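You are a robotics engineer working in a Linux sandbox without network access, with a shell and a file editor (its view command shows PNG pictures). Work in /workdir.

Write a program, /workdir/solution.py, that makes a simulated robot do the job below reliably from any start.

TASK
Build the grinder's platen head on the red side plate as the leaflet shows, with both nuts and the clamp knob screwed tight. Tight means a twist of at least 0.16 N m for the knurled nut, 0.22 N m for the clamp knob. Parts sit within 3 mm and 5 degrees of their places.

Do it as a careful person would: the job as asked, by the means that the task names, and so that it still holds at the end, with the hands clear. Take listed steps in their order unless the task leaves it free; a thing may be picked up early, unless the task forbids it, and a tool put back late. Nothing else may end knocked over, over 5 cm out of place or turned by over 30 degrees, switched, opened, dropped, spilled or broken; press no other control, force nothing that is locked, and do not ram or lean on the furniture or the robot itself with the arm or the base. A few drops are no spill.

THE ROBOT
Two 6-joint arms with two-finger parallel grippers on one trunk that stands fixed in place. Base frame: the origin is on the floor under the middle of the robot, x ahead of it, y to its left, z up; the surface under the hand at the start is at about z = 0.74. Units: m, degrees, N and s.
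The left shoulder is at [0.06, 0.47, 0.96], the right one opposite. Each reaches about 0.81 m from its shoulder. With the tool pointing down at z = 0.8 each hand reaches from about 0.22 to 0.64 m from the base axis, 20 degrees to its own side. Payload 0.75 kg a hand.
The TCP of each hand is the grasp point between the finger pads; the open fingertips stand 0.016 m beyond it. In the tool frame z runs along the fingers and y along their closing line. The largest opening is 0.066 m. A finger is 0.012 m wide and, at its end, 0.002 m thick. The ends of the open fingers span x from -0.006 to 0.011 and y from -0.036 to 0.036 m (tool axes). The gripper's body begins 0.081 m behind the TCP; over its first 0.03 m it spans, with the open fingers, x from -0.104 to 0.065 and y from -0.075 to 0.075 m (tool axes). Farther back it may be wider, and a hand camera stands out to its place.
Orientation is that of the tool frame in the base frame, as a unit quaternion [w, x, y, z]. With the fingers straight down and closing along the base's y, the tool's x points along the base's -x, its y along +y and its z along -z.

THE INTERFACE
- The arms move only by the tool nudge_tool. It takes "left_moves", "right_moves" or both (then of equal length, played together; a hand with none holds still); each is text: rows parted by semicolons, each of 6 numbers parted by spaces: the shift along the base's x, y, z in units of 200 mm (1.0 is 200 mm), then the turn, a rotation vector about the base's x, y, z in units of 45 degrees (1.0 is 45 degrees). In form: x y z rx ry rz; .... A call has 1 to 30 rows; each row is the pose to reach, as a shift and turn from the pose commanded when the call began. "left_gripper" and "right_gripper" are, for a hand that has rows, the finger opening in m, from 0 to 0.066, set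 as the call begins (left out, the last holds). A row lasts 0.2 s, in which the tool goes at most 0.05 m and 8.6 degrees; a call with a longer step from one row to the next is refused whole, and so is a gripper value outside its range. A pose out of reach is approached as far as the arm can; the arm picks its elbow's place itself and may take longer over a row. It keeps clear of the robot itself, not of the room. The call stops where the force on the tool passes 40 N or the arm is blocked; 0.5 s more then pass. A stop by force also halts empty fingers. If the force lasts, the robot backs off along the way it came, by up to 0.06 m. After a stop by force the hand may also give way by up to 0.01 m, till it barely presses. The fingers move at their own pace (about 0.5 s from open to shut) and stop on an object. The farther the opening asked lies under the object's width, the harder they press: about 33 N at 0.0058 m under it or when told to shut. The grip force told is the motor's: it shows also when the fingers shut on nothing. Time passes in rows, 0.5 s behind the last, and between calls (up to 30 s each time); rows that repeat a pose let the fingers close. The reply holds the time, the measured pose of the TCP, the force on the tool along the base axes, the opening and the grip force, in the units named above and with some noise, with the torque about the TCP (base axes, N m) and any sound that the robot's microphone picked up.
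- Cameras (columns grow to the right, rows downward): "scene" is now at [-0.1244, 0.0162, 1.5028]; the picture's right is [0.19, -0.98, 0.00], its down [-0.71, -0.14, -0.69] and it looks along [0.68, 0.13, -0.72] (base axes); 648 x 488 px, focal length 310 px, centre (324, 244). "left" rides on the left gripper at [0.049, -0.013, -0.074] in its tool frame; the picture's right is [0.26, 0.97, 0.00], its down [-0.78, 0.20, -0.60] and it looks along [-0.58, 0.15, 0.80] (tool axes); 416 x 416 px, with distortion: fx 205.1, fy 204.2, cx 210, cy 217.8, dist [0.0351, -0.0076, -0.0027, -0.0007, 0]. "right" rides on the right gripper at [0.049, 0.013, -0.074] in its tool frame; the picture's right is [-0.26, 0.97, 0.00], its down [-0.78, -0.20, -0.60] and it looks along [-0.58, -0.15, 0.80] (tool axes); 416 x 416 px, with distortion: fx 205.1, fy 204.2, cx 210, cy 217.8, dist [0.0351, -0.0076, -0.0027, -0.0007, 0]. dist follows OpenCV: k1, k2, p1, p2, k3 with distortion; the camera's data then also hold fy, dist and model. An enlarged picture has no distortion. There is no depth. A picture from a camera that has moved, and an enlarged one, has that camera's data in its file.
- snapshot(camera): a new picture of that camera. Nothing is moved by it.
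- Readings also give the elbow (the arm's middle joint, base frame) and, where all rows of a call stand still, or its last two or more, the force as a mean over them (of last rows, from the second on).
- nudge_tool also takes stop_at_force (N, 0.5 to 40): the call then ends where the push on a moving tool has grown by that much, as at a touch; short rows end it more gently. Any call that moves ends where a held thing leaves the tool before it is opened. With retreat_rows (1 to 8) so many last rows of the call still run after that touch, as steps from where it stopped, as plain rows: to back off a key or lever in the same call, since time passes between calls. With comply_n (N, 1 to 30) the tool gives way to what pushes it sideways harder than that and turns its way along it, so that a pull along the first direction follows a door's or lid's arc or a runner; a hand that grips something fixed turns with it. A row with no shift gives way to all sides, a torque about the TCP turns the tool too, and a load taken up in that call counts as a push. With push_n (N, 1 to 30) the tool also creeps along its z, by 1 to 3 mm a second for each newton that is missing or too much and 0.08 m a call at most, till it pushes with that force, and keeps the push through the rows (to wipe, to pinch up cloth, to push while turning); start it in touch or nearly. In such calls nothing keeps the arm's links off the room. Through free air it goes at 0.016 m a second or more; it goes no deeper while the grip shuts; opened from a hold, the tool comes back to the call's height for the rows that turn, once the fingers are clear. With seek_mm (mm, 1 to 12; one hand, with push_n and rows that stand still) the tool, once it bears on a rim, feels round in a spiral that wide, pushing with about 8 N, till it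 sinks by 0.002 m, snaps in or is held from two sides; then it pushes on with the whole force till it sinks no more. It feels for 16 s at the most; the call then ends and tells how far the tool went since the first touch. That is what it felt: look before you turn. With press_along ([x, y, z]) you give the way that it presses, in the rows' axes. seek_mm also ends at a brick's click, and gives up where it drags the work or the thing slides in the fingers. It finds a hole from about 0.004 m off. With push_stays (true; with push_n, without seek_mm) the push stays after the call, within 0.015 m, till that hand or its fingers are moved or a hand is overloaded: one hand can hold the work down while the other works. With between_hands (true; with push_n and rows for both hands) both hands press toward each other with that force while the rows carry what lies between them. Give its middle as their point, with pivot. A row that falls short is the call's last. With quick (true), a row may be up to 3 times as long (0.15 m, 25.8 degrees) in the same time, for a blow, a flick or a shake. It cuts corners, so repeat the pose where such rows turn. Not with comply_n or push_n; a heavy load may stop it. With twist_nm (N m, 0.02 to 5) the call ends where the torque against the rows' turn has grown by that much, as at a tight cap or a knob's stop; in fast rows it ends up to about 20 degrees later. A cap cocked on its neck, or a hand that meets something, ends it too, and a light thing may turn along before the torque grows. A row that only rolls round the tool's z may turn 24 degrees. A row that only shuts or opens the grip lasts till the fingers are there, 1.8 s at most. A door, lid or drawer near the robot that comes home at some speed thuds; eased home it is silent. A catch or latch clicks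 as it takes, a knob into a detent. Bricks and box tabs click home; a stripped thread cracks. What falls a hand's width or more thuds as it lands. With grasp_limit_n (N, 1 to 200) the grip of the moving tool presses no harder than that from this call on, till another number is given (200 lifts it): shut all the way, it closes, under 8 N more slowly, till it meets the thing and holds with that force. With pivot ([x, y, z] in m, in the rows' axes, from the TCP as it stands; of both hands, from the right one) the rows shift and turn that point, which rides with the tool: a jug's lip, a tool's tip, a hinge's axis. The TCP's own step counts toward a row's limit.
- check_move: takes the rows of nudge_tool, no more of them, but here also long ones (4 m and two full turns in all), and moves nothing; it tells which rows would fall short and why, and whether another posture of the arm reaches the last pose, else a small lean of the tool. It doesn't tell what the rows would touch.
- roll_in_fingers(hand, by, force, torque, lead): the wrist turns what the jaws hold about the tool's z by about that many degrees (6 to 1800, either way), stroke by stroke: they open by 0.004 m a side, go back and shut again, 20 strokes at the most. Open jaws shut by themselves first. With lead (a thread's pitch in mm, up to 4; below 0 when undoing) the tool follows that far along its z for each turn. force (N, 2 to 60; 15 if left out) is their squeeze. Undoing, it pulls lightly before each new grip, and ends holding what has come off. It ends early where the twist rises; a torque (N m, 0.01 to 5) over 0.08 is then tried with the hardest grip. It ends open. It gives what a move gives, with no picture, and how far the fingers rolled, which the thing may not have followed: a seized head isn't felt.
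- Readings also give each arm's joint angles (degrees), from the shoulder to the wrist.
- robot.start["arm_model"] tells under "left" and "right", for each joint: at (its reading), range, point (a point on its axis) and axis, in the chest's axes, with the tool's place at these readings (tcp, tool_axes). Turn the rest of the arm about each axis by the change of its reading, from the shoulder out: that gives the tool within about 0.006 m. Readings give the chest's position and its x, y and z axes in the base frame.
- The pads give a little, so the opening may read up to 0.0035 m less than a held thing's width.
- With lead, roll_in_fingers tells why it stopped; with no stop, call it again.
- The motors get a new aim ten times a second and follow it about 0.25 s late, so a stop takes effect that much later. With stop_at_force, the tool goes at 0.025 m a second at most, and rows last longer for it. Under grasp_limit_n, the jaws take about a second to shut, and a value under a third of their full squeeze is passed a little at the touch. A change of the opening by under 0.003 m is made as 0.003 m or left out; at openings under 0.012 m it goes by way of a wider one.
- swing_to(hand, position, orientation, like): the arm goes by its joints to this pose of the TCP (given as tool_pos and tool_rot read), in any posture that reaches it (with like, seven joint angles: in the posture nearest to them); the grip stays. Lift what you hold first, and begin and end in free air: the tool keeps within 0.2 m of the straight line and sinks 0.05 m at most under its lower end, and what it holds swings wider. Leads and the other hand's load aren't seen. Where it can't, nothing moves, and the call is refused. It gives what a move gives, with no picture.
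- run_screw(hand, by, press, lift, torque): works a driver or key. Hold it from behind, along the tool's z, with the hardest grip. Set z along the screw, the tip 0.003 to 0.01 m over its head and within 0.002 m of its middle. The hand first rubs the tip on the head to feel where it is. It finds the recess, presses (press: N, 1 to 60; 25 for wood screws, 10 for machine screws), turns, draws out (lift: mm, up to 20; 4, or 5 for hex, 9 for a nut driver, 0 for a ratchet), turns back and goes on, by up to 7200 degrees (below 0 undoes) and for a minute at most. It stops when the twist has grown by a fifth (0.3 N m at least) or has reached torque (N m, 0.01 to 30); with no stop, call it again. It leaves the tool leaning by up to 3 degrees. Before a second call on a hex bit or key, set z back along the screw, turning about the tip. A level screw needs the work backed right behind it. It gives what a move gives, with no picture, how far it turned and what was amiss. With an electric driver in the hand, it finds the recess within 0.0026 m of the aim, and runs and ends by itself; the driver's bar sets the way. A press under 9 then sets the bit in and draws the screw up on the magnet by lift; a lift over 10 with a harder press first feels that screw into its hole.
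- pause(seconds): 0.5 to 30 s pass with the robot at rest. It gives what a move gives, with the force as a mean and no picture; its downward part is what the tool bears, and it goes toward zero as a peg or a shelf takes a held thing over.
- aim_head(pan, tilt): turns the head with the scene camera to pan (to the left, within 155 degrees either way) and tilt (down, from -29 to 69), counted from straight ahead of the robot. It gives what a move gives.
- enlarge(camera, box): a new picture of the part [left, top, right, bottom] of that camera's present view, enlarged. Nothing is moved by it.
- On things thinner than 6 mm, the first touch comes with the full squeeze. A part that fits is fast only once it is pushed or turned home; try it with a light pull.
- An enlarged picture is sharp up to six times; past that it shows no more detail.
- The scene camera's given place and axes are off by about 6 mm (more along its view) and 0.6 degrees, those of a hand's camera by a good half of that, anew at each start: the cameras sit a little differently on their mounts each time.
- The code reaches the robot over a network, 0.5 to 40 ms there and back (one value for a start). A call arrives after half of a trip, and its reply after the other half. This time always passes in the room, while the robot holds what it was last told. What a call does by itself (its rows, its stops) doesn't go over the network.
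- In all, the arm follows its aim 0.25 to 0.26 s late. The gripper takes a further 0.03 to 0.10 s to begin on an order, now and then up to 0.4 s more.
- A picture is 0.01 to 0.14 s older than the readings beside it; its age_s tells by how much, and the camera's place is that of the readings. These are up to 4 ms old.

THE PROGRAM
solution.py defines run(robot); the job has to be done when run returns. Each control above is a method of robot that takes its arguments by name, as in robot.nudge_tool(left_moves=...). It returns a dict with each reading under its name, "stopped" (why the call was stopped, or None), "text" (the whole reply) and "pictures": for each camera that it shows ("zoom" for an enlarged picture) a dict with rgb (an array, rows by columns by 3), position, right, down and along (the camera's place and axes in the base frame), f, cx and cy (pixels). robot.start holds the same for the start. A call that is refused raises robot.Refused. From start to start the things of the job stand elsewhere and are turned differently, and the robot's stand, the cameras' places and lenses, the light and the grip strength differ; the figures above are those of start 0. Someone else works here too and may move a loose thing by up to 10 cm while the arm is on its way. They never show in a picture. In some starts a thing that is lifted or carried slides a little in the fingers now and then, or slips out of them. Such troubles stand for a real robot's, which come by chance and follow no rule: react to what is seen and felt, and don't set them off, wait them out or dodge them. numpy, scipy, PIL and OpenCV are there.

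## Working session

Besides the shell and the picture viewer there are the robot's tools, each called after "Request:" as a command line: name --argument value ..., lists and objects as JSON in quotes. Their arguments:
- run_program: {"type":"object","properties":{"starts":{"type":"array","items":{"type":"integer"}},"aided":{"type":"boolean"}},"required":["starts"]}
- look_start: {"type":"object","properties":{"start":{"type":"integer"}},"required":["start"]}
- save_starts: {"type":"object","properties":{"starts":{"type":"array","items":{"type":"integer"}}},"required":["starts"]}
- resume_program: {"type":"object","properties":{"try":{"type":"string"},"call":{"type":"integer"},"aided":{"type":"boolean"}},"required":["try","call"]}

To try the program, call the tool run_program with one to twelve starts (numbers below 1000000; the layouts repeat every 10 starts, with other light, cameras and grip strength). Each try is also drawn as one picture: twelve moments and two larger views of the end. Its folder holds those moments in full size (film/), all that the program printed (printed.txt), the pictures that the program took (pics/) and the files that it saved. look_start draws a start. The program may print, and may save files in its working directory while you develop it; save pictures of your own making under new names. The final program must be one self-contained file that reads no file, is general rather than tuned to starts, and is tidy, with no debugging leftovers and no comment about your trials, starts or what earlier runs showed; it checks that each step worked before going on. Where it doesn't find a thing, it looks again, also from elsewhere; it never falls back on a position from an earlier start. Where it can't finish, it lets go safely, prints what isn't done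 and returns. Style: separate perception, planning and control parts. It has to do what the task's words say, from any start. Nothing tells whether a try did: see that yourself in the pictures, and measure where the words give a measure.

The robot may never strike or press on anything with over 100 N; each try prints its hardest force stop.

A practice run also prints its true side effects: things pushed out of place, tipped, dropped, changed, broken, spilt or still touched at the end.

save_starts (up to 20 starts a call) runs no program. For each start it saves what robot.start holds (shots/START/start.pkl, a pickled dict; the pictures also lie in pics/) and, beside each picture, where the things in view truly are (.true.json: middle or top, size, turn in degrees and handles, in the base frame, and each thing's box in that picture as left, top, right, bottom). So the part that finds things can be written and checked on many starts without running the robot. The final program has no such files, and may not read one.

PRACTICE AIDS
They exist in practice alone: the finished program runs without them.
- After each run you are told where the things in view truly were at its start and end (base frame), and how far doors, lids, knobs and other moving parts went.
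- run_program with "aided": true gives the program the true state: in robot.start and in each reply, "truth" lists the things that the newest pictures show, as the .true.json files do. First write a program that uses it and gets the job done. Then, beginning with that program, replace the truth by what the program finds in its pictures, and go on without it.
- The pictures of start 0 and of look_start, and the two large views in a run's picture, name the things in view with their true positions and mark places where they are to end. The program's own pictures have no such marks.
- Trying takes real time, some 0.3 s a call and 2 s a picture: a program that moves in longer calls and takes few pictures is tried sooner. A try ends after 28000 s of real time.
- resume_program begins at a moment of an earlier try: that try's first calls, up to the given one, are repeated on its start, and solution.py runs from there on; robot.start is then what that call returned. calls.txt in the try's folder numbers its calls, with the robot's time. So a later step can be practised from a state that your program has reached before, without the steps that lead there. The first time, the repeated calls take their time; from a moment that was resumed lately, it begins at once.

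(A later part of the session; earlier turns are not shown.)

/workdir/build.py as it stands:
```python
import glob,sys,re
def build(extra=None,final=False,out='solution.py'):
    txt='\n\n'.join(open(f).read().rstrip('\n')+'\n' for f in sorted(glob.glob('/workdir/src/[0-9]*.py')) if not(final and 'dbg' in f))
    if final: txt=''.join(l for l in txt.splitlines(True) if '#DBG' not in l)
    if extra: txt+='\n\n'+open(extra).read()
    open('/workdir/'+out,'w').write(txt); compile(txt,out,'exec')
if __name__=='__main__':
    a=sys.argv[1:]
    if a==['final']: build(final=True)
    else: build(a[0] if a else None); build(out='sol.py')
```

```bash
cd /workdir; grep -v " fix\|lower\|wiggle\|at entry\|at grasp\|stroke [0-9]" runs/031_start413/log.txt | cut -c1-170 | head -70; grep CARRY runs/031_start413/log.txt | cut -c1-170
```

```text
764  hint 0.98 [423.4  74.7 740.9] 0.00
766   close [(0.8, [423, 75, 747], 0), (0.79, [423, 75, 747], 0), (0.79, [423, 75, 747], 0)]
771   second [(0.89, [423, 76, 747], 0)]
771    truth [ 0.1 -1.3 -0.2] tilt 180 mine 0.00 at [0.43, 0.074, 0.747]
776  look nut 0.96 tint 1.00 [ 0.3 -0.7 -0.7] [-0.0 -0.0 -0.0]
778  look nut 0.79 tint 0.80 [ 0.3 -0.0  0.0] [-0.0 -0.0 -0.0]
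781  gripped 29.00 33.60 [-0.7  0.7 -0.0]
783  look nut 0.94 tint 1.00 [-1.2  0.7  0.4] [-0.1  0.2  0.0]
783    truth [-0.2 -0.7 -0.1] tilt 179 mine 0.75 at [0.428, 0.076, 0.769]
787  look nut 0.94 tint 1.00 [ 0.0  0.0 -0.1] [0.1 0.1 0.0]
787    truth [-0.4  0.3  0.5] tilt 180 mine 0.36 at [0.491, 0.192, 0.903]
790    truth [-0.2  0.5  0.3] tilt 180 mine 0.24 at [0.49, 0.191, 0.889]
796   pull 140.00 [-0.9  0.7  8.8] [0.08, 0.06, 0.08]
796  RETRY
800  look nut 0.98 tint 1.00 [ 0.0  0.1 -0.2] [-0.1 -0.0  0.0]
800    truth [0.3 0.7 1.0] tilt 179 mine 0.64 at [0.487, 0.192, 0.904]
806    truth [-0.4  0.4  0.1] tilt 180 mine 0.20 at [0.49, 0.19, 0.89]
812   pull 140.00 [-1.0  0.7  9.8] [0.06, 0.04, 0.04]
812  RETRY
813 TROUBLE the nut does not go on
824  look nut 0.99 tint 1.00 [-0.5  1.4  0.5] [ 0.3 -0.2  0.0]
828  look nut 0.97 tint 1.00 [-0.9 -0.6 -0.7] [-0.1  0.3  0.0]
831  gripped 28.50 32.40 [1.1 0.5 2.3]
833  look nut 0.99 tint 1.00 [1.2 0.7 1.7] [ 0.3 -0.5  0.0]
833    truth [ 1.4 -0.8  0.2] tilt 179 mine 179.52 at [0.431, 0.075, 0.771]
836  look nut 0.97 tint 1.00 [ 0.0 -0.1  0.0] [-0.0  0.0 -0.0]
836    truth [ 0.9 -0.8  0.7] tilt 89 mine 89.48 at [0.367, -0.162, 0.773]
843  look nut 0.86 tint 1.00 [ 2.5 -3.5  1.4] [ 2.0 -0.5  0.5]
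845  look nut 0.86 tint 1.00 [ 0.8  0.6 -0.8] [ 0.0  0.0 -0.2]
848  gripped 28.80 32.80 [-1.9 -0.0  0.5]
850  look nut 0.87 tint 1.00 [-1.6  1.3 -0.9] [-1.4  0.4 -0.2]
850    truth [1.9 0.1 0.1] tilt 90 mine 90.53 at [0.37, -0.163, 0.781]
853  look nut 1.00 tint 1.00 [-0.0 -0.0 -0.1] [-0.2  0.1 -0.0]
853    truth [ 0.3 -0.3  1.3] tilt 0 mine 0.49 at [0.377, -0.341, 0.763]
859  look nut 0.95 tint 1.00 [ 0.1 -0.3 -1.5] [-0.0  0.0  0.0]
861  look nut 0.88 tint 1.00 [0.0 0.2 0.1] [-0.0  0.0 -0.0]
864  gripped 28.80 33.00 [-0.3  0.0  0.8]
866  look nut 0.93 tint 1.00 [-0.1  0.1  0.3] [0.1 0.2 0.0]
866    truth [ 0.9 -0.7  1.0] tilt 0 mine 0.16 at [0.378, -0.341, 0.772]
868  look nut 0.94 tint 1.00 [ 0.1 -0.0 -0.1] [-0.2 -0.1  0.0]
868    truth [ 0.3 -1.1 -0.3] tilt 0 mine 0.29 at [0.285, -0.011, 0.762]
877  look nut 1.00 tint 1.00 [-0.0 -0.8 -0.4] [-0.0 -0.0 -0.0]
879  look nut 1.00 tint 1.00 [-0.5  0.0 -0.1] [-0.0 -0.0 -0.0]
881  gripped 28.80 33.00 [-0.2  0.2 -0.0]
883  look nut 0.99 tint 1.00 [-0.3  0.1  0.2] [ 0.2  0.1 -0.0]
883    truth [0.7 0.2 0.5] tilt 1 mine 0.45 at [0.286, -0.01, 0.77]
888  look nut 0.93 tint 1.00 [-0.0 -0.0 -0.0] [-0.1  0.0  0.0]
888    truth [0.3 0.3 0.7] tilt 0 mine 0.23 at [0.491, 0.191, 0.903]
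898    truth [0.3 0.7 0.3] tilt 0 mine 0.19 at [0.49, 0.191, 0.89]
904   pull 140.00 [-0.6 -0.0  0.4] [0.1, 0.07, 0.11]
943  look nut 0.86 tint 1.00 [ 0.1 -0.4  0.1] [-0.1  0.1 -0.0]
943    truth [-0.1  0.0  0.0] tilt 0 mine 0.00 at [0.49, 0.19, 0.882]
979  look nut 0.90 tint 1.00 [ 0.1 -0.4  0.2] [-0.1 -0.1 -0.0]
979    truth [-0.1  0.0 -0.1] tilt 0 mine 0.00 at [0.49, 0.19, 0.879]
1023  look nut 0.89 tint 1.00 [ 0.2 -0.3  0.3] [-0.1 -0.1 -0.0]
1023    truth [-0.1  0.0  0.5] tilt 0 mine 0.00 at [0.49, 0.19, 0.877]
1045  look nut 0.87 tint 1.00 [-0.2 -0.7  0.5] [-0.5  0.3 -0.0]
1045    truth [-0.1  0.0  0.5] tilt 0 mine 0.00 at [0.49, 0.19, 0.877]
771 CARRY nut left cost 4.72 tilt 8.00 8.00 from [423.4  75.6 740.2] 0.00 to [483.5 190.3 869.5] 0.00 36.51 stroke 140.00
820 CARRY nut right cost 23.15 tilt 132.00 48.00 from [423.0  75.5 754.2] 180.00 to [ 361.7 -153.2  755.0] 90.00 -104.06 stroke 0.00
840 CARRY nut right cost 16.06 tilt 36.00 54.00 from [ 361.7 -153.2  755.0] 90.00 to [ 370.0 -340.0  740.0] 0.00 22.75 stroke 0.00
857 CARRY nut right cost 1.48 tilt 10.00 10.00 from [ 370.0 -340.0  740.0] 0.00 to [280.0 -10.0 740.0] 0.00 34.44 stroke 0.00
872 CARRY nut left cost 6.00 tilt 8.00 8.00 from [280.0 -10.0 740.0] 0.00 to [483.5 190.3 869.5] 0.00 36.51 stroke 140.00
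```

```bash
cd /workdir && cp -r src src_031 && python3 build.py
```

```text
(no output)
```

Request:
run_program --starts '[500,501,502,503,504,505,506,507,508,509,510,511]' --aided false

```text
start 500: the program ran to its end; ended at 2332 s after 1258 calls; force stops 0; side effects: none; picture: runs/032_start500/film.png
truly, at the start (base frame, m): short spacer middle [0.409, 0.233, 0.763], turned -96.0 degrees; sealed bearing middle [0.422, 0.357, 0.762], turned -96.0 degrees; distance sleeve middle [0.452, -0.095, 0.775], turned -93.0 degrees; rubber tyred wheel middle [0.382, -0.292, 0.764], turned -77.0 degrees; sealed bearing middle [0.484, 0.35, 0.762], turned -96.0 degrees; short spacer middle [0.471, 0.227, 0.763], turned -96.0 degrees; sealed bearing middle [0.416, 0.295, 0.762], turned -96.0 degrees; distance sleeve middle [0.449, -0.157, 0.775], turned -93.0 degrees; blue idler wheel middle [0.639, -0.301, 0.764], turned -71.0 degrees; sealed bearing middle [0.478, 0.289, 0.762], turned -96.0 degrees; thrust washer middle [0.539, 0.282, 0.759], turned -96.0 degrees; flat platen middle [0.652, -0.174, 0.772], turned -96.0 degrees; knurled nut middle [0.391, -0.092, 0.764], turned -93.0 degrees; knurled nut middle [0.387, -0.154, 0.764], turned -93.0 degrees; clamp knob middle [0.533, 0.221, 0.795], turned -96.0 degrees; sleeve board middle [0.42, -0.125, 0.754], turned -93.0 degrees
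truly, at the end (base frame, m): short spacer middle [0.49, -0.09, 0.802], turned 178.0 degrees; sealed bearing middle [0.49, -0.09, 0.813], turned 175.0 degrees; rubber tyred wheel middle [0.49, 0.09, 0.836], turned -18.0 degrees; sealed bearing middle [0.49, 0.09, 0.859], turned -113.0 degrees; short spacer middle [0.49, 0.09, 0.802], turned -106.0 degrees; sealed bearing middle [0.49, -0.09, 0.859], turned 176.0 degrees; blue idler wheel middle [0.49, -0.09, 0.836], turned -34.0 degrees; thrust washer middle [0.49, 0.09, 0.867], turned -88.0 degrees; flat platen middle [0.493, 0.0, 0.828], turned -90.0 degrees; knurled nut middle [0.49, 0.09, 0.877], turned -30.0 degrees; knurled nut middle [0.49, -0.09, 0.877], turned -44.0 degrees; clamp knob middle [0.504, 0.0, 0.842], turned -124.0 degrees; bearing board middle [0.476, 0.289, 0.755], turned -96.0 degrees
The platen head is built.

start 501: the program ran to its end; ended at 2336 s after 1305 calls; force stops 0; side effects: none; picture: runs/032_start501/film.png
truly, at the start (base frame, m): short spacer middle [0.37, 0.104, 0.763], turned -67.0 degrees; sealed bearing middle [0.32, 0.218, 0.762], turned -67.0 degrees; distance sleeve middle [0.518, -0.157, 0.775], turned -110.0 degrees; rubber tyred wheel middle [0.498, -0.313, 0.764], turned -117.0 degrees; sealed bearing middle [0.377, 0.243, 0.762], turned -67.0 degrees; thrust washer middle [0.434, 0.267, 0.759], turned -67.0 degrees; short spacer middle [0.427, 0.129, 0.763], turned -67.0 degrees; sealed bearing middle [0.345, 0.161, 0.762], turned -67.0 degrees; distance sleeve middle [0.497, -0.216, 0.775], turned -110.0 degrees; blue idler wheel middle [0.606, -0.333, 0.764], turned -127.0 degrees; sealed bearing middle [0.402, 0.186, 0.762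], turned -67.0 degrees; thrust washer middle [0.459, 0.211, 0.759], turned -67.0 degrees; flat platen middle [0.657, -0.168, 0.772], turned -86.0 degrees; knurled nut middle [0.46, -0.136, 0.764], turned -110.0 degrees; knurled nut middle [0.439, -0.195, 0.764], turned -110.0 degrees; clamp knob middle [0.483, 0.154, 0.795], turned -67.0 degrees
truly, at the end (base frame, m): short spacer middle [0.49, 0.09, 0.802], turned -57.0 degrees; sealed bearing middle [0.49, -0.09, 0.859], turned -144.0 degrees; rubber tyred wheel middle [0.491, 0.09, 0.836], turned -7.0 degrees; sealed bearing middle [0.49, 0.09, 0.859], turned -67.0 degrees; thrust washer middle [0.49, 0.09, 0.867], turned -78.0 degrees; short spacer middle [0.49, -0.09, 0.802], turned -104.0 degrees; sealed bearing middle [0.49, -0.09, 0.813], turned -83.0 degrees; blue idler wheel middle [0.491, -0.09, 0.836], turned -144.0 degrees; sealed bearing middle [0.49, 0.09, 0.813], turned -67.0 degrees; thrust washer middle [0.49, -0.09, 0.867], turned -59.0 degrees; flat platen middle [0.493, 0.001, 0.828], turned -90.0 degrees; knurled nut middle [0.49, -0.09, 0.877], turned -56.0 degrees; knurled nut middle [0.49, 0.09, 0.877], turned 38.0 degrees; clamp knob middle [0.504, 0.0, 0.842], turned -90.0 degrees
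The platen head is built.

start 502: the program ran to its end; ended at 2130 s after 1170 calls; force stops 0; side effects: none; picture: runs/032_start502/film.png
truly, at the start (base frame, m): short spacer middle [0.483, 0.184, 0.763], turned -98.0 degrees; sealed bearing middle [0.499, 0.306, 0.762], turned -98.0 degrees; distance sleeve middle [0.438, -0.114, 0.775], turned -58.0 degrees; rubber tyred wheel middle [0.499, -0.318, 0.764], turned -96.0 degrees; sealed bearing middle [0.561, 0.298, 0.762], turned -98.0 degrees; thrust washer middle [0.622, 0.29, 0.759], turned -98.0 degrees; short spacer middle [0.544, 0.175, 0.763], turned -98.0 degrees; sealed bearing middle [0.491, 0.245, 0.762], turned -98.0 degrees; distance sleeve middle [0.471, -0.167, 0.775], turned -58.0 degrees; blue idler wheel middle [0.611, -0.374, 0.764], turned -60.0 degrees; sealed bearing middle [0.553, 0.237, 0.762], turned -98.0 degrees; thrust washer middle [0.614, 0.228, 0.759], turned -98.0 degrees; flat platen middle [0.616, -0.199, 0.772], turned -87.0 degrees; knurled nut middle [0.385, -0.147, 0.764], turned -58.0 degrees; knurled nut middle [0.418, -0.2, 0.764], turned -58.0 degrees; clamp knob middle [0.606, 0.167, 0.795], turned -98.0 degrees
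truly, at the end (base frame, m): short spacer middle [0.49, 0.09, 0.802], turned -109.0 degrees; distance sleeve middle [0.49, 0.09, 0.836], turned -59.0 degrees; rubber tyred wheel middle [0.49, 0.09, 0.836], turned -7.0 degrees; sealed bearing middle [0.49, -0.09, 0.859], turned -148.0 degrees; thrust washer middle [0.49, -0.09, 0.867], turned -155.0 degrees; short spacer middle [0.49, -0.09, 0.802], turned 114.0 degrees; blue idler wheel middle [0.491, -0.09, 0.836], turned -78.0 degrees; sealed bearing middle [0.49, 0.09, 0.859], turned -89.0 degrees; thrust washer middle [0.49, 0.09, 0.867], turned -80.0 degrees; flat platen middle [0.494, 0.0, 0.828], turned -90.0 degrees; knurled nut middle [0.49, 0.09, 0.877], turned 21.0 degrees; knurled nut middle [0.49, -0.09, 0.877], turned -6.0 degrees; clamp knob middle [0.504, 0.0, 0.842], turned -109.0 degrees
The platen head is built.

start 503: the program ran to its end; ended at 2120 s after 1152 calls; force stops 0; side effects: none; picture: runs/032_start503/film.png
truly, at the start (base frame, m): short spacer middle [0.437, 0.353, 0.763], turned -126.0 degrees; sealed bearing middle [0.51, 0.454, 0.762], turned -126.0 degrees; distance sleeve middle [0.532, -0.072, 0.775], turned -118.0 degrees; rubber tyred wheel middle [0.414, -0.253, 0.764], turned -57.0 degrees; sealed bearing middle [0.56, 0.418, 0.762], turned -126.0 degrees; thrust washer middle [0.61, 0.381, 0.759], turned -126.0 degrees; short spacer middle [0.487, 0.317, 0.763], turned -126.0 degrees; sealed bearing middle [0.474, 0.404, 0.762], turned -126.0 degrees; distance sleeve middle [0.504, -0.127, 0.775], turned -118.0 degrees; blue idler wheel middle [0.658, -0.241, 0.764], turned -77.0 degrees; sealed bearing middle [0.524, 0.367,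 0.762], turned -126.0 degrees; thrust washer middle [0.574, 0.331, 0.759], turned -126.0 degrees; flat platen middle [0.628, -0.129, 0.772], turned -97.0 degrees; knurled nut middle [0.478, -0.043, 0.764], turned -118.0 degrees; knurled nut middle [0.449, -0.098, 0.764], turned -118.0 degrees; clamp knob middle [0.538, 0.281, 0.795], turned -126.0 degrees
truly, at the end (base frame, m): short spacer middle [0.49, 0.01, 0.802], turned 178.0 degrees; sealed bearing middle [0.49, 0.19, 0.859], turned -160.0 degrees; rubber tyred wheel middle [0.49, 0.19, 0.836], turned 12.0 degrees; sealed bearing middle [0.49, 0.01, 0.859], turned 167.0 degrees; thrust washer middle [0.49, 0.19, 0.867], turned -104.0 degrees; short spacer middle [0.49, 0.19, 0.802], turned -138.0 degrees; sealed bearing middle [0.49, 0.19, 0.813], turned -147.0 degrees; blue idler wheel middle [0.49, 0.01, 0.836], turned -28.0 degrees; sealed bearing middle [0.49, 0.01, 0.813], turned 178.0 degrees; thrust washer middle [0.49, 0.01, 0.867], turned -113.0 degrees; flat platen middle [0.493, 0.099, 0.828], turned -90.0 degrees; knurled nut middle [0.49, 0.01, 0.877], turned -87.0 degrees; knurled nut middle [0.49, 0.19, 0.877], turned -60.0 degrees; clamp knob middle [0.504, 0.1, 0.842], turned -131.0 degrees; bearing board middle [0.523, 0.367, 0.755], turned -126.0 degrees
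The platen head is built.

start 504: the program did not end by itself; ended at 1694 s after 950 calls; force stops 0; side effects: none; picture: runs/032_start504/film.png
truly, at the start (base frame, m): short spacer middle [0.374, 0.353, 0.763], turned -119.0 degrees; sealed bearing middle [0.434, 0.462, 0.762], turned -119.0 degrees; distance sleeve middle [0.476, -0.078, 0.775], turned -107.0 degrees; rubber tyred wheel middle [0.613, -0.274, 0.764], turned -116.0 degrees; sealed bearing middle [0.488, 0.432, 0.762], turned -119.0 degrees; thrust washer middle [0.542, 0.402, 0.759], turned -119.0 degrees; short spacer middle [0.428, 0.323, 0.763], turned -119.0 degrees; sealed bearing middle [0.404, 0.408, 0.762], turned -119.0 degrees; distance sleeve middle [0.458, -0.137, 0.775], turned -107.0 degrees; blue idler wheel middle [0.575, -0.178, 0.764], turned -100.0 degrees; sealed bearing middle [0.458, 0.378, 0.762], turned -119.0 degrees; thrust washer middle [0.512, 0.348, 0.759], turned -119.0 degrees; flat platen middle [0.679, -0.15, 0.772], turned -111.0 degrees; knurled nut middle [0.417, -0.059, 0.764], turned -107.0 degrees; knurled nut middle [0.399, -0.119, 0.764], turned -107.0 degrees; clamp knob middle [0.482, 0.293, 0.795], turned -119.0 degrees
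truly, at the end (base frame, m): short spacer middle [0.49, 0.19, 0.802], turned -132.0 degrees; sealed bearing middle [0.49, 0.19, 0.813], turned -152.0 degrees; distance sleeve middle [0.49, 0.19, 0.836], turned -100.0 degrees; rubber tyred wheel middle [0.49, 0.19, 0.836], turned -74.0 degrees; thrust washer middle [0.49, 0.01, 0.867], turned -153.0 degrees; short spacer middle [0.49, 0.01, 0.802], turned -117.0 degrees; sealed bearing middle [0.49, 0.19, 0.859], turned -138.0 degrees; distance sleeve middle [0.49, 0.01, 0.836], turned -111.0 degrees; blue idler wheel middle [0.49, 0.01, 0.836], turned -64.0 degrees; sealed bearing middle [0.49, 0.01, 0.859], turned -134.0 degrees; thrust washer middle [0.49, 0.19, 0.867], turned -171.0 degrees; flat platen middle [0.688, -0.153, 0.772], turned -110.0 degrees; knurled nut middle [0.49, 0.19, 0.877], turned -39.0 degrees; knurled nut middle [0.49, 0.01, 0.877], turned -54.0 degrees; clamp knob middle [0.482, 0.293, 0.795], turned -119.0 degrees; sleeve board middle [0.437, -0.097, 0.754], turned -107.0 degrees

start 505: the program ran to its end; ended at 2453 s after 1308 calls; force stops 0; side effects: none; picture: runs/032_start505/film.png
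truly, at the start (base frame, m): short spacer middle [0.473, 0.218, 0.763], turned -73.0 degrees; sealed bearing middle [0.437, 0.336, 0.762], turned -73.0 degrees; distance sleeve middle [0.576, -0.195, 0.775], turned -120.0 degrees; rubber tyred wheel middle [0.342, -0.33, 0.764], turned -124.0 degrees; sealed bearing middle [0.496, 0.354, 0.762], turned -73.0 degrees; short spacer middle [0.533, 0.236, 0.763], turned -73.0 degrees; sealed bearing middle [0.455, 0.277, 0.762], turned -73.0 degrees; distance sleeve middle [0.545, -0.249, 0.775], turned -120.0 degrees; blue idler wheel middle [0.562, -0.344, 0.764], turned -59.0 degrees; sealed bearing middle [0.515, 0.295, 0.762], turned -73.0 degrees; thrust washer middle [0.574, 0.313, 0.759], turned -73.0 degrees; flat platen middle [0.706, -0.241, 0.772], turned -79.0 degrees; knurled nut middle [0.522, -0.164, 0.764], turned -120.0 degrees; knurled nut middle [0.491, -0.217, 0.764], turned -120.0 degrees; clamp knob middle [0.592, 0.254, 0.795], turned -73.0 degrees; bearing board middle [0.515, 0.295, 0.755], turned -73.0 degrees
truly, at the end (base frame, m): short spacer middle [0.49, 0.09, 0.802], turned -85.0 degrees; sealed bearing middle [0.49, 0.09, 0.813], turned -96.0 degrees; rubber tyred wheel middle [0.491, 0.089, 0.836], turned -104.0 degrees; short spacer middle [0.49, -0.09, 0.802], turned 69.0 degrees; blue idler wheel middle [0.491, -0.09, 0.836], turned -66.0 degrees; thrust washer middle [0.49, -0.09, 0.867], turned -87.0 degrees; flat platen middle [0.493, 0.0, 0.828], turned -90.0 degrees; knurled nut middle [0.49, -0.09, 0.877], turned -90.0 degrees; knurled nut middle [0.49, 0.09, 0.877], turned 25.0 degrees; clamp knob middle [0.504, 0.0, 0.842], turned -94.0 degrees
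The platen head is built.

start 506: the program ran to its end; ended at 2045 s after 1154 calls; force stops 0; side effects: none; picture: runs/032_start506/film.png
truly, at the start (base frame, m): short spacer middle [0.459, 0.346, 0.763], turned -117.0 degrees; sealed bearing middle [0.516, 0.456, 0.762], turned -117.0 degrees; distance sleeve middle [0.47, -0.067, 0.775], turned -105.0 degrees; rubber tyred wheel middle [0.518, -0.302, 0.764], turned -92.0 degrees; sealed bearing middle [0.571, 0.427, 0.762], turned -117.0 degrees; thrust washer middle [0.626, 0.399, 0.759], turned -117.0 degrees; short spacer middle [0.514, 0.317, 0.763], turned -117.0 degrees; sealed bearing middle [0.487, 0.401, 0.762], turned -117.0 degrees; distance sleeve middle [0.454, -0.127, 0.775], turned -105.0 degrees; blue idler wheel middle [0.626, -0.263, 0.764], turned -109.0 degrees; sealed bearing middle [0.542, 0.372, 0.762], turned -117.0 degrees; thrust washer middle [0.597, 0.344, 0.759], turned -117.0 degrees; flat platen middle [0.613, -0.08, 0.772], turned -87.0 degrees; knurled nut middle [0.41, -0.051, 0.764], turned -105.0 degrees; knurled nut middle [0.394, -0.111, 0.764], turned -105.0 degrees; clamp knob middle [0.569, 0.289, 0.795], turned -117.0 degrees
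truly, at the end (base frame, m): short spacer middle [0.49, 0.19, 0.802], turned -132.0 degrees; distance sleeve middle [0.49, 0.19, 0.836], turned -89.0 degrees; rubber tyred wheel middle [0.49, 0.19, 0.836], turned -38.0 degrees; sealed bearing middle [0.49, 0.01, 0.859], turned 166.0 degrees; thrust washer middle [0.49, 0.19, 0.867], turned -90.0 degrees; short spacer middle [0.49, 0.01, 0.802], turned -146.0 degrees; blue idler wheel middle [0.49, 0.01, 0.836], turned -63.0 degrees; sealed bearing middle [0.49, 0.01, 0.813], turned -155.0 degrees; thrust washer middle [0.49, 0.01, 0.867], turned -125.0 degrees; flat platen middle [0.493, 0.099, 0.828], turned -89.0 degrees; knurled nut middle [0.49, 0.19, 0.877], turned -38.0 degrees; knurled nut middle [0.49, 0.01, 0.877], turned -21.0 degrees; clamp knob middle [0.504, 0.1, 0.842], turned -75.0 degrees; bearing board middle [0.543, 0.372, 0.755], turned -117.0 degrees
The platen head is built.

start 507: the program ran to its end; ended at 2046 s after 1157 calls; force stops 0; side effects: none; picture: runs/032_start507/film.png
truly, at the start (base frame, m): short spacer middle [0.399, 0.28, 0.763], turned -74.0 degrees; sealed bearing middle [0.365, 0.4, 0.762], turned -74.0 degrees; distance sleeve middle [0.494, -0.029, 0.775], turned -71.0 degrees; rubber tyred wheel middle [0.476, -0.215, 0.764], turned -102.0 degrees; sealed bearing middle [0.424, 0.417, 0.762], turned -74.0 degrees; thrust washer middle [0.484, 0.434, 0.759], turned -74.0 degrees; short spacer middle [0.459, 0.298, 0.763], turned -74.0 degrees; sealed bearing middle [0.382, 0.34, 0.762], turned -74.0 degrees; distance sleeve middle [0.515, -0.088, 0.775], turned -71.0 degrees; blue idler wheel middle [0.567, -0.211, 0.764], turned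 -101.0 degrees; sealed bearing middle [0.441, 0.357, 0.762], turned -74.0 degrees; thrust washer middle [0.501, 0.375, 0.759], turned -74.0 degrees; flat platen middle [0.637, -0.076, 0.772], turned -103.0 degrees; knurled nut middle [0.436, -0.05, 0.764], turned -71.0 degrees; knurled nut middle [0.456, -0.108, 0.764], turned -71.0 degrees; clamp knob middle [0.518, 0.315, 0.795], turned -74.0 degrees
truly, at the end (base frame, m): short spacer middle [0.49, 0.19, 0.802], turned -86.0 degrees; sealed bearing middle [0.49, 0.01, 0.859], turned -68.0 degrees; distance sleeve middle [0.49, 0.01, 0.836], turned -112.0 degrees; rubber tyred wheel middle [0.49, 0.19, 0.836], turned -36.0 degrees; sealed bearing middle [0.49, 0.19, 0.813], turned -97.0 degrees; thrust washer middle [0.49, 0.19, 0.867], turned -107.0 degrees; short spacer middle [0.49, 0.01, 0.802], turned -120.0 degrees; sealed bearing middle [0.49, 0.19, 0.859], turned -86.0 degrees; distance sleeve middle [0.49, 0.19, 0.836], turned 106.0 degrees; blue idler wheel middle [0.49, 0.01, 0.836], turned -59.0 degrees; sealed bearing middle [0.49, 0.01, 0.813], turned -70.0 degrees; thrust washer middle [0.49, 0.01, 0.867], turned -90.0 degrees; flat platen middle [0.493, 0.099, 0.828], turned -90.0 degrees; knurled nut middle [0.49, 0.19, 0.877], turned -13.0 degrees; knurled nut middle [0.49, 0.01, 0.877], turned -1.0 degrees; clamp knob middle [0.504, 0.1, 0.842], turned -75.0 degrees
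The platen head is built.

start 508: the program ran to its end; ended at 1938 s after 1117 calls; force stops 0; side effects: none; picture: runs/032_start508/film.png
truly, at the start (base frame, m): short spacer middle [0.466, 0.255, 0.763], turned -81.0 degrees; sealed bearing middle [0.447, 0.377, 0.762], turned -81.0 degrees; distance sleeve middle [0.469, -0.053, 0.775], turned -79.0 degrees; rubber tyred wheel middle [0.491, -0.253, 0.764], turned -79.0 degrees; sealed bearing middle [0.508, 0.387, 0.762], turned -81.0 degrees; thrust washer middle [0.569, 0.397, 0.759], turned -81.0 degrees; short spacer middle [0.528, 0.265, 0.763], turned -81.0 degrees; sealed bearing middle [0.457, 0.316, 0.762], turned -81.0 degrees; distance sleeve middle [0.481, -0.113, 0.775], turned -79.0 degrees; blue idler wheel middle [0.638, -0.213, 0.764], turned -89.0 degrees; sealed bearing middle [0.518, 0.326, 0.762], turned -81.0 degrees; thrust washer middle [0.579, 0.336, 0.759], turned -81.0 degrees; flat platen middle [0.628, -0.078, 0.772], turned -99.0 degrees; knurled nut middle [0.408, -0.064, 0.764], turned -79.0 degrees; knurled nut middle [0.42, -0.125, 0.764], turned -79.0 degrees; clamp knob middle [0.589, 0.274, 0.795], turned -81.0 degrees
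truly, at the end (base frame, m): short spacer middle [0.49, 0.01, 0.802], turned -125.0 degrees; rubber tyred wheel middle [0.49, 0.19, 0.836], turned -11.0 degrees; thrust washer middle [0.49, 0.19, 0.867], turned -53.0 degrees; short spacer middle [0.49, 0.19, 0.802], turned -123.0 degrees; sealed bearing middle [0.49, 0.19, 0.859], turned -94.0 degrees; blue idler wheel middle [0.491, 0.01, 0.836], turned -40.0 degrees; sealed bearing middle [0.49, 0.01, 0.813], turned -88.0 degrees; thrust washer middle [0.49, 0.01, 0.867], turned -96.0 degrees; flat platen middle [0.494, 0.099, 0.828], turned -90.0 degrees; knurled nut middle [0.49, 0.19, 0.877], turned -2.0 degrees; knurled nut middle [0.49, 0.01, 0.877], turned -25.0 degrees; clamp knob middle [0.504, 0.1, 0.842], turned -101.0 degrees; bearing board middle [0.517, 0.326, 0.755], turned -81.0 degrees
The platen head is built.

start 509: the program ran to its end; ended at 2157 s after 1198 calls; force stops 0; side effects: none; picture: runs/032_start509/film.png
truly, at the start (base frame, m): short spacer middle [0.483, 0.274, 0.763], turned -88.0 degrees; sealed bearing middle [0.478, 0.398, 0.762], turned -88.0 degrees; distance sleeve middle [0.49, -0.103, 0.775], turned -120.0 degrees; rubber tyred wheel middle [0.489, -0.298, 0.764], turned -96.0 degrees; sealed bearing middle [0.54, 0.4, 0.762], turned -88.0 degrees; thrust washer middle [0.602, 0.403, 0.759], turned -88.0 degrees; short spacer middle [0.545, 0.276, 0.763], turned -88.0 degrees; sealed bearing middle [0.481, 0.336, 0.762], turned -88.0 degrees; distance sleeve middle [0.459, -0.156, 0.775], turned -120.0 degrees; blue idler wheel middle [0.656, -0.266, 0.764], turned -92.0 degrees; sealed bearing middle [0.542, 0.338, 0.762], turned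 -88.0 degrees; thrust washer middle [0.604, 0.341, 0.759], turned -88.0 degrees; flat platen middle [0.643, -0.093, 0.772], turned -113.0 degrees; knurled nut middle [0.437, -0.071, 0.764], turned -120.0 degrees; knurled nut middle [0.405, -0.125, 0.764], turned -120.0 degrees; clamp knob middle [0.607, 0.279, 0.795], turned -88.0 degrees
truly, at the end (base frame, m): short spacer middle [0.49, 0.19, 0.802], turned -90.0 degrees; rubber tyred wheel middle [0.49, 0.189, 0.836], turned -16.0 degrees; thrust washer middle [0.49, 0.01, 0.867], turned -134.0 degrees; short spacer middle [0.49, 0.01, 0.802], turned -118.0 degrees; sealed bearing middle [0.49, 0.19, 0.859], turned -100.0 degrees; blue idler wheel middle [0.491, 0.01, 0.836], turned -43.0 degrees; sealed bearing middle [0.49, 0.01, 0.813], turned -125.0 degrees; thrust washer middle [0.49, 0.19, 0.867], turned -60.0 degrees; flat platen middle [0.494, 0.099, 0.828], turned -90.0 degrees; knurled nut middle [0.49, 0.19, 0.877], turned -64.0 degrees; knurled nut middle [0.49, 0.01, 0.877], turned -67.0 degrees; clamp knob middle [0.504, 0.1, 0.842], turned -45.0 degrees; bearing board middle [0.542, 0.339, 0.755], turned -88.0 degrees
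The platen head is built.

start 510: the program ran to its end; ended at 2578 s after 1374 calls; force stops 0; side effects: none; picture: runs/032_start510/film.png
truly, at the start (base frame, m): short spacer middle [0.409, 0.233, 0.763], turned -96.0 degrees; sealed bearing middle [0.422, 0.357, 0.762], turned -96.0 degrees; distance sleeve middle [0.452, -0.095, 0.775], turned -93.0 degrees; rubber tyred wheel middle [0.382, -0.292, 0.764], turned -77.0 degrees; sealed bearing middle [0.484, 0.35, 0.762], turned -96.0 degrees; short spacer middle [0.471, 0.227, 0.763], turned -96.0 degrees; sealed bearing middle [0.416, 0.295, 0.762], turned -96.0 degrees; distance sleeve middle [0.449, -0.157, 0.775], turned -93.0 degrees; blue idler wheel middle [0.639, -0.301, 0.764], turned -71.0 degrees; sealed bearing middle [0.478, 0.289, 0.762], turned -96.0 degrees; thrust washer middle [0.539, 0.282, 0.759], turned -96.0 degrees; flat platen middle [0.652, -0.174, 0.772], turned -96.0 degrees; knurled nut middle [0.391, -0.092, 0.764], turned -93.0 degrees; knurled nut middle [0.387, -0.154, 0.764], turned -93.0 degrees; clamp knob middle [0.533, 0.22, 0.795], turned -96.0 degrees; sleeve board middle [0.42, -0.125, 0.754], turned -93.0 degrees
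truly, at the end (base frame, m): short spacer middle [0.49, -0.09, 0.802], turned 176.0 degrees; sealed bearing middle [0.49, 0.09, 0.813], turned -120.0 degrees; rubber tyred wheel middle [0.49, 0.09, 0.836], turned 19.0 degrees; short spacer middle [0.49, 0.09, 0.802], turned -112.0 degrees; sealed bearing middle [0.49, -0.09, 0.813], turned 163.0 degrees; blue idler wheel middle [0.49, -0.09, 0.836], turned -94.0 degrees; thrust washer middle [0.49, -0.09, 0.867], turned -135.0 degrees; flat platen middle [0.493, 0.0, 0.828], turned -90.0 degrees; knurled nut middle [0.49, 0.09, 0.877], turned -35.0 degrees; knurled nut middle [0.49, -0.09, 0.877], turned -42.0 degrees; clamp knob middle [0.504, 0.0, 0.842], turned -75.0 degrees; bearing board middle [0.475, 0.29, 0.755], turned -96.0 degrees
The platen head is built.

start 511: the program ran to its end; ended at 2443 s after 1310 calls; force stops 0; side effects: none; picture: runs/032_start511/film.png
truly, at the start (base frame, m): short spacer middle [0.37, 0.104, 0.763], turned -67.0 degrees; sealed bearing middle [0.32, 0.218, 0.762], turned -67.0 degrees; distance sleeve middle [0.518, -0.158, 0.775], turned -110.0 degrees; rubber tyred wheel middle [0.498, -0.313, 0.764], turned -117.0 degrees; sealed bearing middle [0.377, 0.243, 0.762], turned -67.0 degrees; thrust washer middle [0.434, 0.267, 0.759], turned -67.0 degrees; short spacer middle [0.427, 0.129, 0.763], turned -67.0 degrees; sealed bearing middle [0.345, 0.161, 0.762], turned -67.0 degrees; distance sleeve middle [0.497, -0.216, 0.775], turned -110.0 degrees; blue idler wheel middle [0.606, -0.333, 0.764], turned -127.0 degrees; sealed bearing middle [0.402, 0.186, 0.762], turned -67.0 degrees; thrust washer middle [0.459, 0.21, 0.759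], turned -67.0 degrees; flat platen middle [0.657, -0.168, 0.772], turned -86.0 degrees; knurled nut middle [0.46, -0.136, 0.764], turned -110.0 degrees; knurled nut middle [0.439, -0.195, 0.764], turned -110.0 degrees; clamp knob middle [0.484, 0.154, 0.795], turned -67.0 degrees
truly, at the end (base frame, m): short spacer middle [0.49, 0.09, 0.802], turned -57.0 degrees; sealed bearing middle [0.49, 0.09, 0.859], turned -68.0 degrees; rubber tyred wheel middle [0.49, 0.09, 0.836], turned -27.0 degrees; sealed bearing middle [0.49, -0.09, 0.859], turned -146.0 degrees; thrust washer middle [0.49, 0.09, 0.867], turned -85.0 degrees; short spacer middle [0.49, -0.09, 0.802], turned -106.0 degrees; sealed bearing middle [0.49, -0.09, 0.813], turned -81.0 degrees; blue idler wheel middle [0.491, -0.09, 0.836], turned -146.0 degrees; sealed bearing middle [0.49, 0.09, 0.813], turned -66.0 degrees; thrust washer middle [0.49, -0.09, 0.867], turned -59.0 degrees; flat platen middle [0.494, 0.0, 0.828], turned -90.0 degrees; knurled nut middle [0.49, -0.09, 0.877], turned -59.0 degrees; knurled nut middle [0.49, 0.09, 0.877], turned 20.0 degrees; clamp knob middle [0.504, 0.0, 0.842], turned -51.0 degrees
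The platen head is built.
```

```bash
cd /workdir; ls runs/032_start504 | grep -v "^v0\|^ck"; cat runs/032_start504/printed.txt | tail -20; tail -32 runs/032_start504/log.txt | cut -c1-220; tail -5 runs/032_start504/calls.txt | cut -c1-300; grep "TROUBLE\|STOPPED\|RETRY\|END" runs/032_*/log.txt | cut -c10-150
```

```text
calls.txt
film
film.png
log.txt
pics
printed.txt
solution.py
803   stroke 16 3.00 80.00 [0.1, 0.13, 0.1] 0 0 29.20 []
810   stroke 17 2.67 80.00 [0.07, 0.1, 0.11] 0 0 28.40 []
816   stroke 18 2.33 80.00 [0.04, 0.1, 0.1] 0 0 28.80 []
822   stroke 19 2.00 80.00 [0.09, 0.1, 0.1] 0 0 29.20 []
825  look nut 0.99 tint 1.00 [-0.1  0.1  0.1] [-0.1  0.0  0.0]
829   stroke 20 1.67 80.00 [0.1, 0.1, 0.12] 0 0 28.40 []
837   stroke 21 1.33 80.00 [0.06, 0.09, 0.03] 0 0 28.40 []
845   stroke 22 1.00 80.00 [0.03, 0.09, 0.1] 0 0 29.20 []
853   stroke 23 0.67 80.00 [0.06, 0.04, 0.14] 0 0 28.40 []
863   stroke 24 0.33 80.00 [0.1, 0.14, 0.14] 0 0 28.40 []
866  look nut 0.97 tint 1.00 [-0.0  0.1  0.3] [-0.1 -0.1 -0.0]
871   stroke 25 0.07 64.00 [0.09, 0.08, 0.27] 1 1 29.20 []
876   stroke 26 0.00 26.00 [0.27, 0.26, 0.31] 2 2 28.40 []
880   stroke 27 0.00 13.00 [0.26, 0.31, 0.38] 3 3 28.80 []
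884   stroke 28 0.00 13.00 [0.31, 0.38, 0.41] 4 4 28.80 []
888   stroke 29 0.00 13.00 [0.38, 0.41, 0.38] 5 5 28.80 []
892  look nut 0.96 tint 1.00 [0.0 0.4 0.3] [ 0.0 -0.1  0.0]
903  hint 1.00 [ 688.4 -149.5  740.0] 0.00
905   close [(0.95, [654, -136, 771], 0), (0.95, [654, -136, 771], 0), (0.94, [654, -136, 771], 0)]
907   second [(0.97, [655, -136, 771], 0)]
907 CARRY platen right cost 20.23 tilt 20.00 28.68 from [ 689.2 -149.8  738.9] 0.00 to [320.0  40.0 740.0] 0.00 0.00 stroke 0.00
909  look platen 0.95 tint 1.00 [-1.2  0.3  0.1] [-0.0 -0.0 -0.1]
913  look platen 0.95 tint 1.00 [ 0.0 -0.2 -0.3] [-0.0 -0.0  0.0]
918  at grasp [-0.3 -0.5 -1.1]
919  gripped 5.80 31.30 [-1.0  0.3 -0.4]
921  look platen 0.64 tint 0.73 [-0.9  2.4  0.1] [ 1.3 -0.1  1.0]
922  look platen 0.68 tint 0.76 [-0.8  2.4  0.1] [ 1.4 -0.1  1.1]
926  look platen 0.55 tint 0.80 [ 0.3  0.1 -0.3] [ 0.1 -0.2 -0.1]
927  look platen 0.54 tint 0.80 [ 0.2  0.0 -0.1] [ 0.2 -0.2 -0.1]
927 TROUBLE the platen is not seen in the fingers
948  hint 1.00 [ 695.5 -151.6  741.7] 0.00
950   close [(0.94, [662, -139, 771], 0), (0.94, [662, -139, 771], 0), (0.94, [662, -139, 771], 0)]
946 1661.3 s enlarge
947 1661.3 s enlarge
948 1661.4 s enlarge
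949 1694.2 s nudge_tool
950 1694.2 s enlarge
start500/log.txt:370 STOPPED stopped in row 6 (right hand): the held thing left the tool; the commanded pose is now the measured one
start500/log.txt:371 TROUBLE the blue wheel is not held properly
start500/log.txt:1258 END real 2181 s
start501/log.txt:1305 END real 2151 s
start502/log.txt:733 STOPPED stopped in row 4 (right hand): the held thing left the tool; the commanded pose is now the measured one
start502/log.txt:733 TROUBLE the nut is not held properly
start502/log.txt:1170 END real 2019 s
start503/log.txt:1152 END real 2022 s
start504/log.txt:279 TROUBLE the black wheel is not where it was
start504/log.txt:927 TROUBLE the platen is not seen in the fingers
start505/log.txt:345 STOPPED stopped in row 5 (left hand): the held thing left the tool; the commanded pose is now the measured one
start505/log.txt:346 TROUBLE the black wheel is not held properly
start505/log.txt:467 TROUBLE the bearing is not seated
start505/log.txt:518 TROUBLE the bearing is not where it was
start505/log.txt:1308 END real 2359 s
start506/log.txt:648 STOPPED stopped in row 6 (left hand): the held thing left the tool; the commanded pose is now the measured one
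start506/log.txt:649 TROUBLE the nut is not held properly
start506/log.txt:1154 END real 1965 s
start507/log.txt:328 TROUBLE the blue wheel is not where it was
start507/log.txt:1157 END real 2045 s
start508/log.txt:1117 END real 1949 s
start509/log.txt:168 STOPPED stopped in row 6 (left hand): the held thing left the tool; the commanded pose is now the measured one
start509/log.txt:168 TROUBLE the left hand was stopped: stopped in row 6 (left hand): the held thing left the tool; the commanded pose is now
start509/log.txt:269 STOPPED stopped in row 7 (right hand): the held thing left the tool; the commanded pose is now the measured one
start509/log.txt:269 TROUBLE the right hand was stopped: stopped in row 7 (right hand): the held thing left the tool; the commanded pose is n
start509/log.txt:1198 END real 2110 s
start510/log.txt:350 TROUBLE the black wheel is not where it was
start510/log.txt:432  RETRY
start510/log.txt:1087 STOPPED stopped in row 5 (left hand): the held thing left the tool; the commanded pose is now the measured one
start510/log.txt:1087 TROUBLE the left hand was stopped: stopped in row 5 (left hand): the held thing left the tool; the commanded pose is no
start510/log.txt:1374 END real 2458 s
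start511/log.txt:1020 STOPPED stopped in row 5 (right hand): the held thing left the tool; the commanded pose is now the measured one
start511/log.txt:1020 TROUBLE the right hand was stopped: stopped in row 5 (right hand): the held thing left the tool; the commanded pose is 
start511/log.txt:1310 END real 2252 s
```

```bash
cd /workdir && ls -l --time-style=full-iso runs/032_start504/ | tail -8 | cut -c24-; ls -l --time-style=full-iso runs/032_start504/{log.txt,calls.txt,printed.txt,film.png} runs/032_start503/{log.txt,log.pkl,v0950*} 2>/dev/null| cut -c24-; wc -c runs/032_start504/printed.txt; free -m; cat /sys/fs/cgroup/memory.max /sys/fs/cgroup/memory.events /sys/fs/cgroup/memory.peak 2>/dev/null; dmesg 2>/dev/null | tail -5; df -h /workdir | tail -1; du -sh runs; nproc
```

```text
t   19946 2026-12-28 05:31:49.444392382 +0000 v0907_second.jpg
t   21620 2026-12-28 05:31:54.640179673 +0000 v0909_part.jpg
t   21559 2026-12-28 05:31:58.091372187 +0000 v0913_part.jpg
t   21241 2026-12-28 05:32:05.831047466 +0000 v0921_part.jpg
t   21292 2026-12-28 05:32:08.109843109 +0000 v0922_part.jpg
t   21375 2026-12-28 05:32:19.913843541 +0000 v0926_part.jpg
t   21600 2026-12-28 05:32:22.380146419 +0000 v0927_part.jpg
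t   25835 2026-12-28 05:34:41.688226146 +0000 v0950_close.jpg
t 4490139 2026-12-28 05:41:15.293863108 +0000 runs/032_start503/log.pkl
t   28344 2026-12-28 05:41:15.265863107 +0000 runs/032_start503/log.txt
t   21456 1970-01-01 00:00:00.000000000 +0000 runs/032_start504/calls.txt
t 1178320 1970-01-01 00:00:00.000000000 +0000 runs/032_start504/film.png
t   24164 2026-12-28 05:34:41.688226146 +0000 runs/032_start504/log.txt
t       0 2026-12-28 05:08:18.797790869 +0000 runs/032_start504/printed.txt
0 runs/032_start504/printed.txt
               total        used        free      shared  buff/cache   available
Mem:            3984         368        3431          13         433        3616
Swap:              0           0           0
/dev/vda        252G  7.6G   74G  10% /
5.6G	runs
2
```

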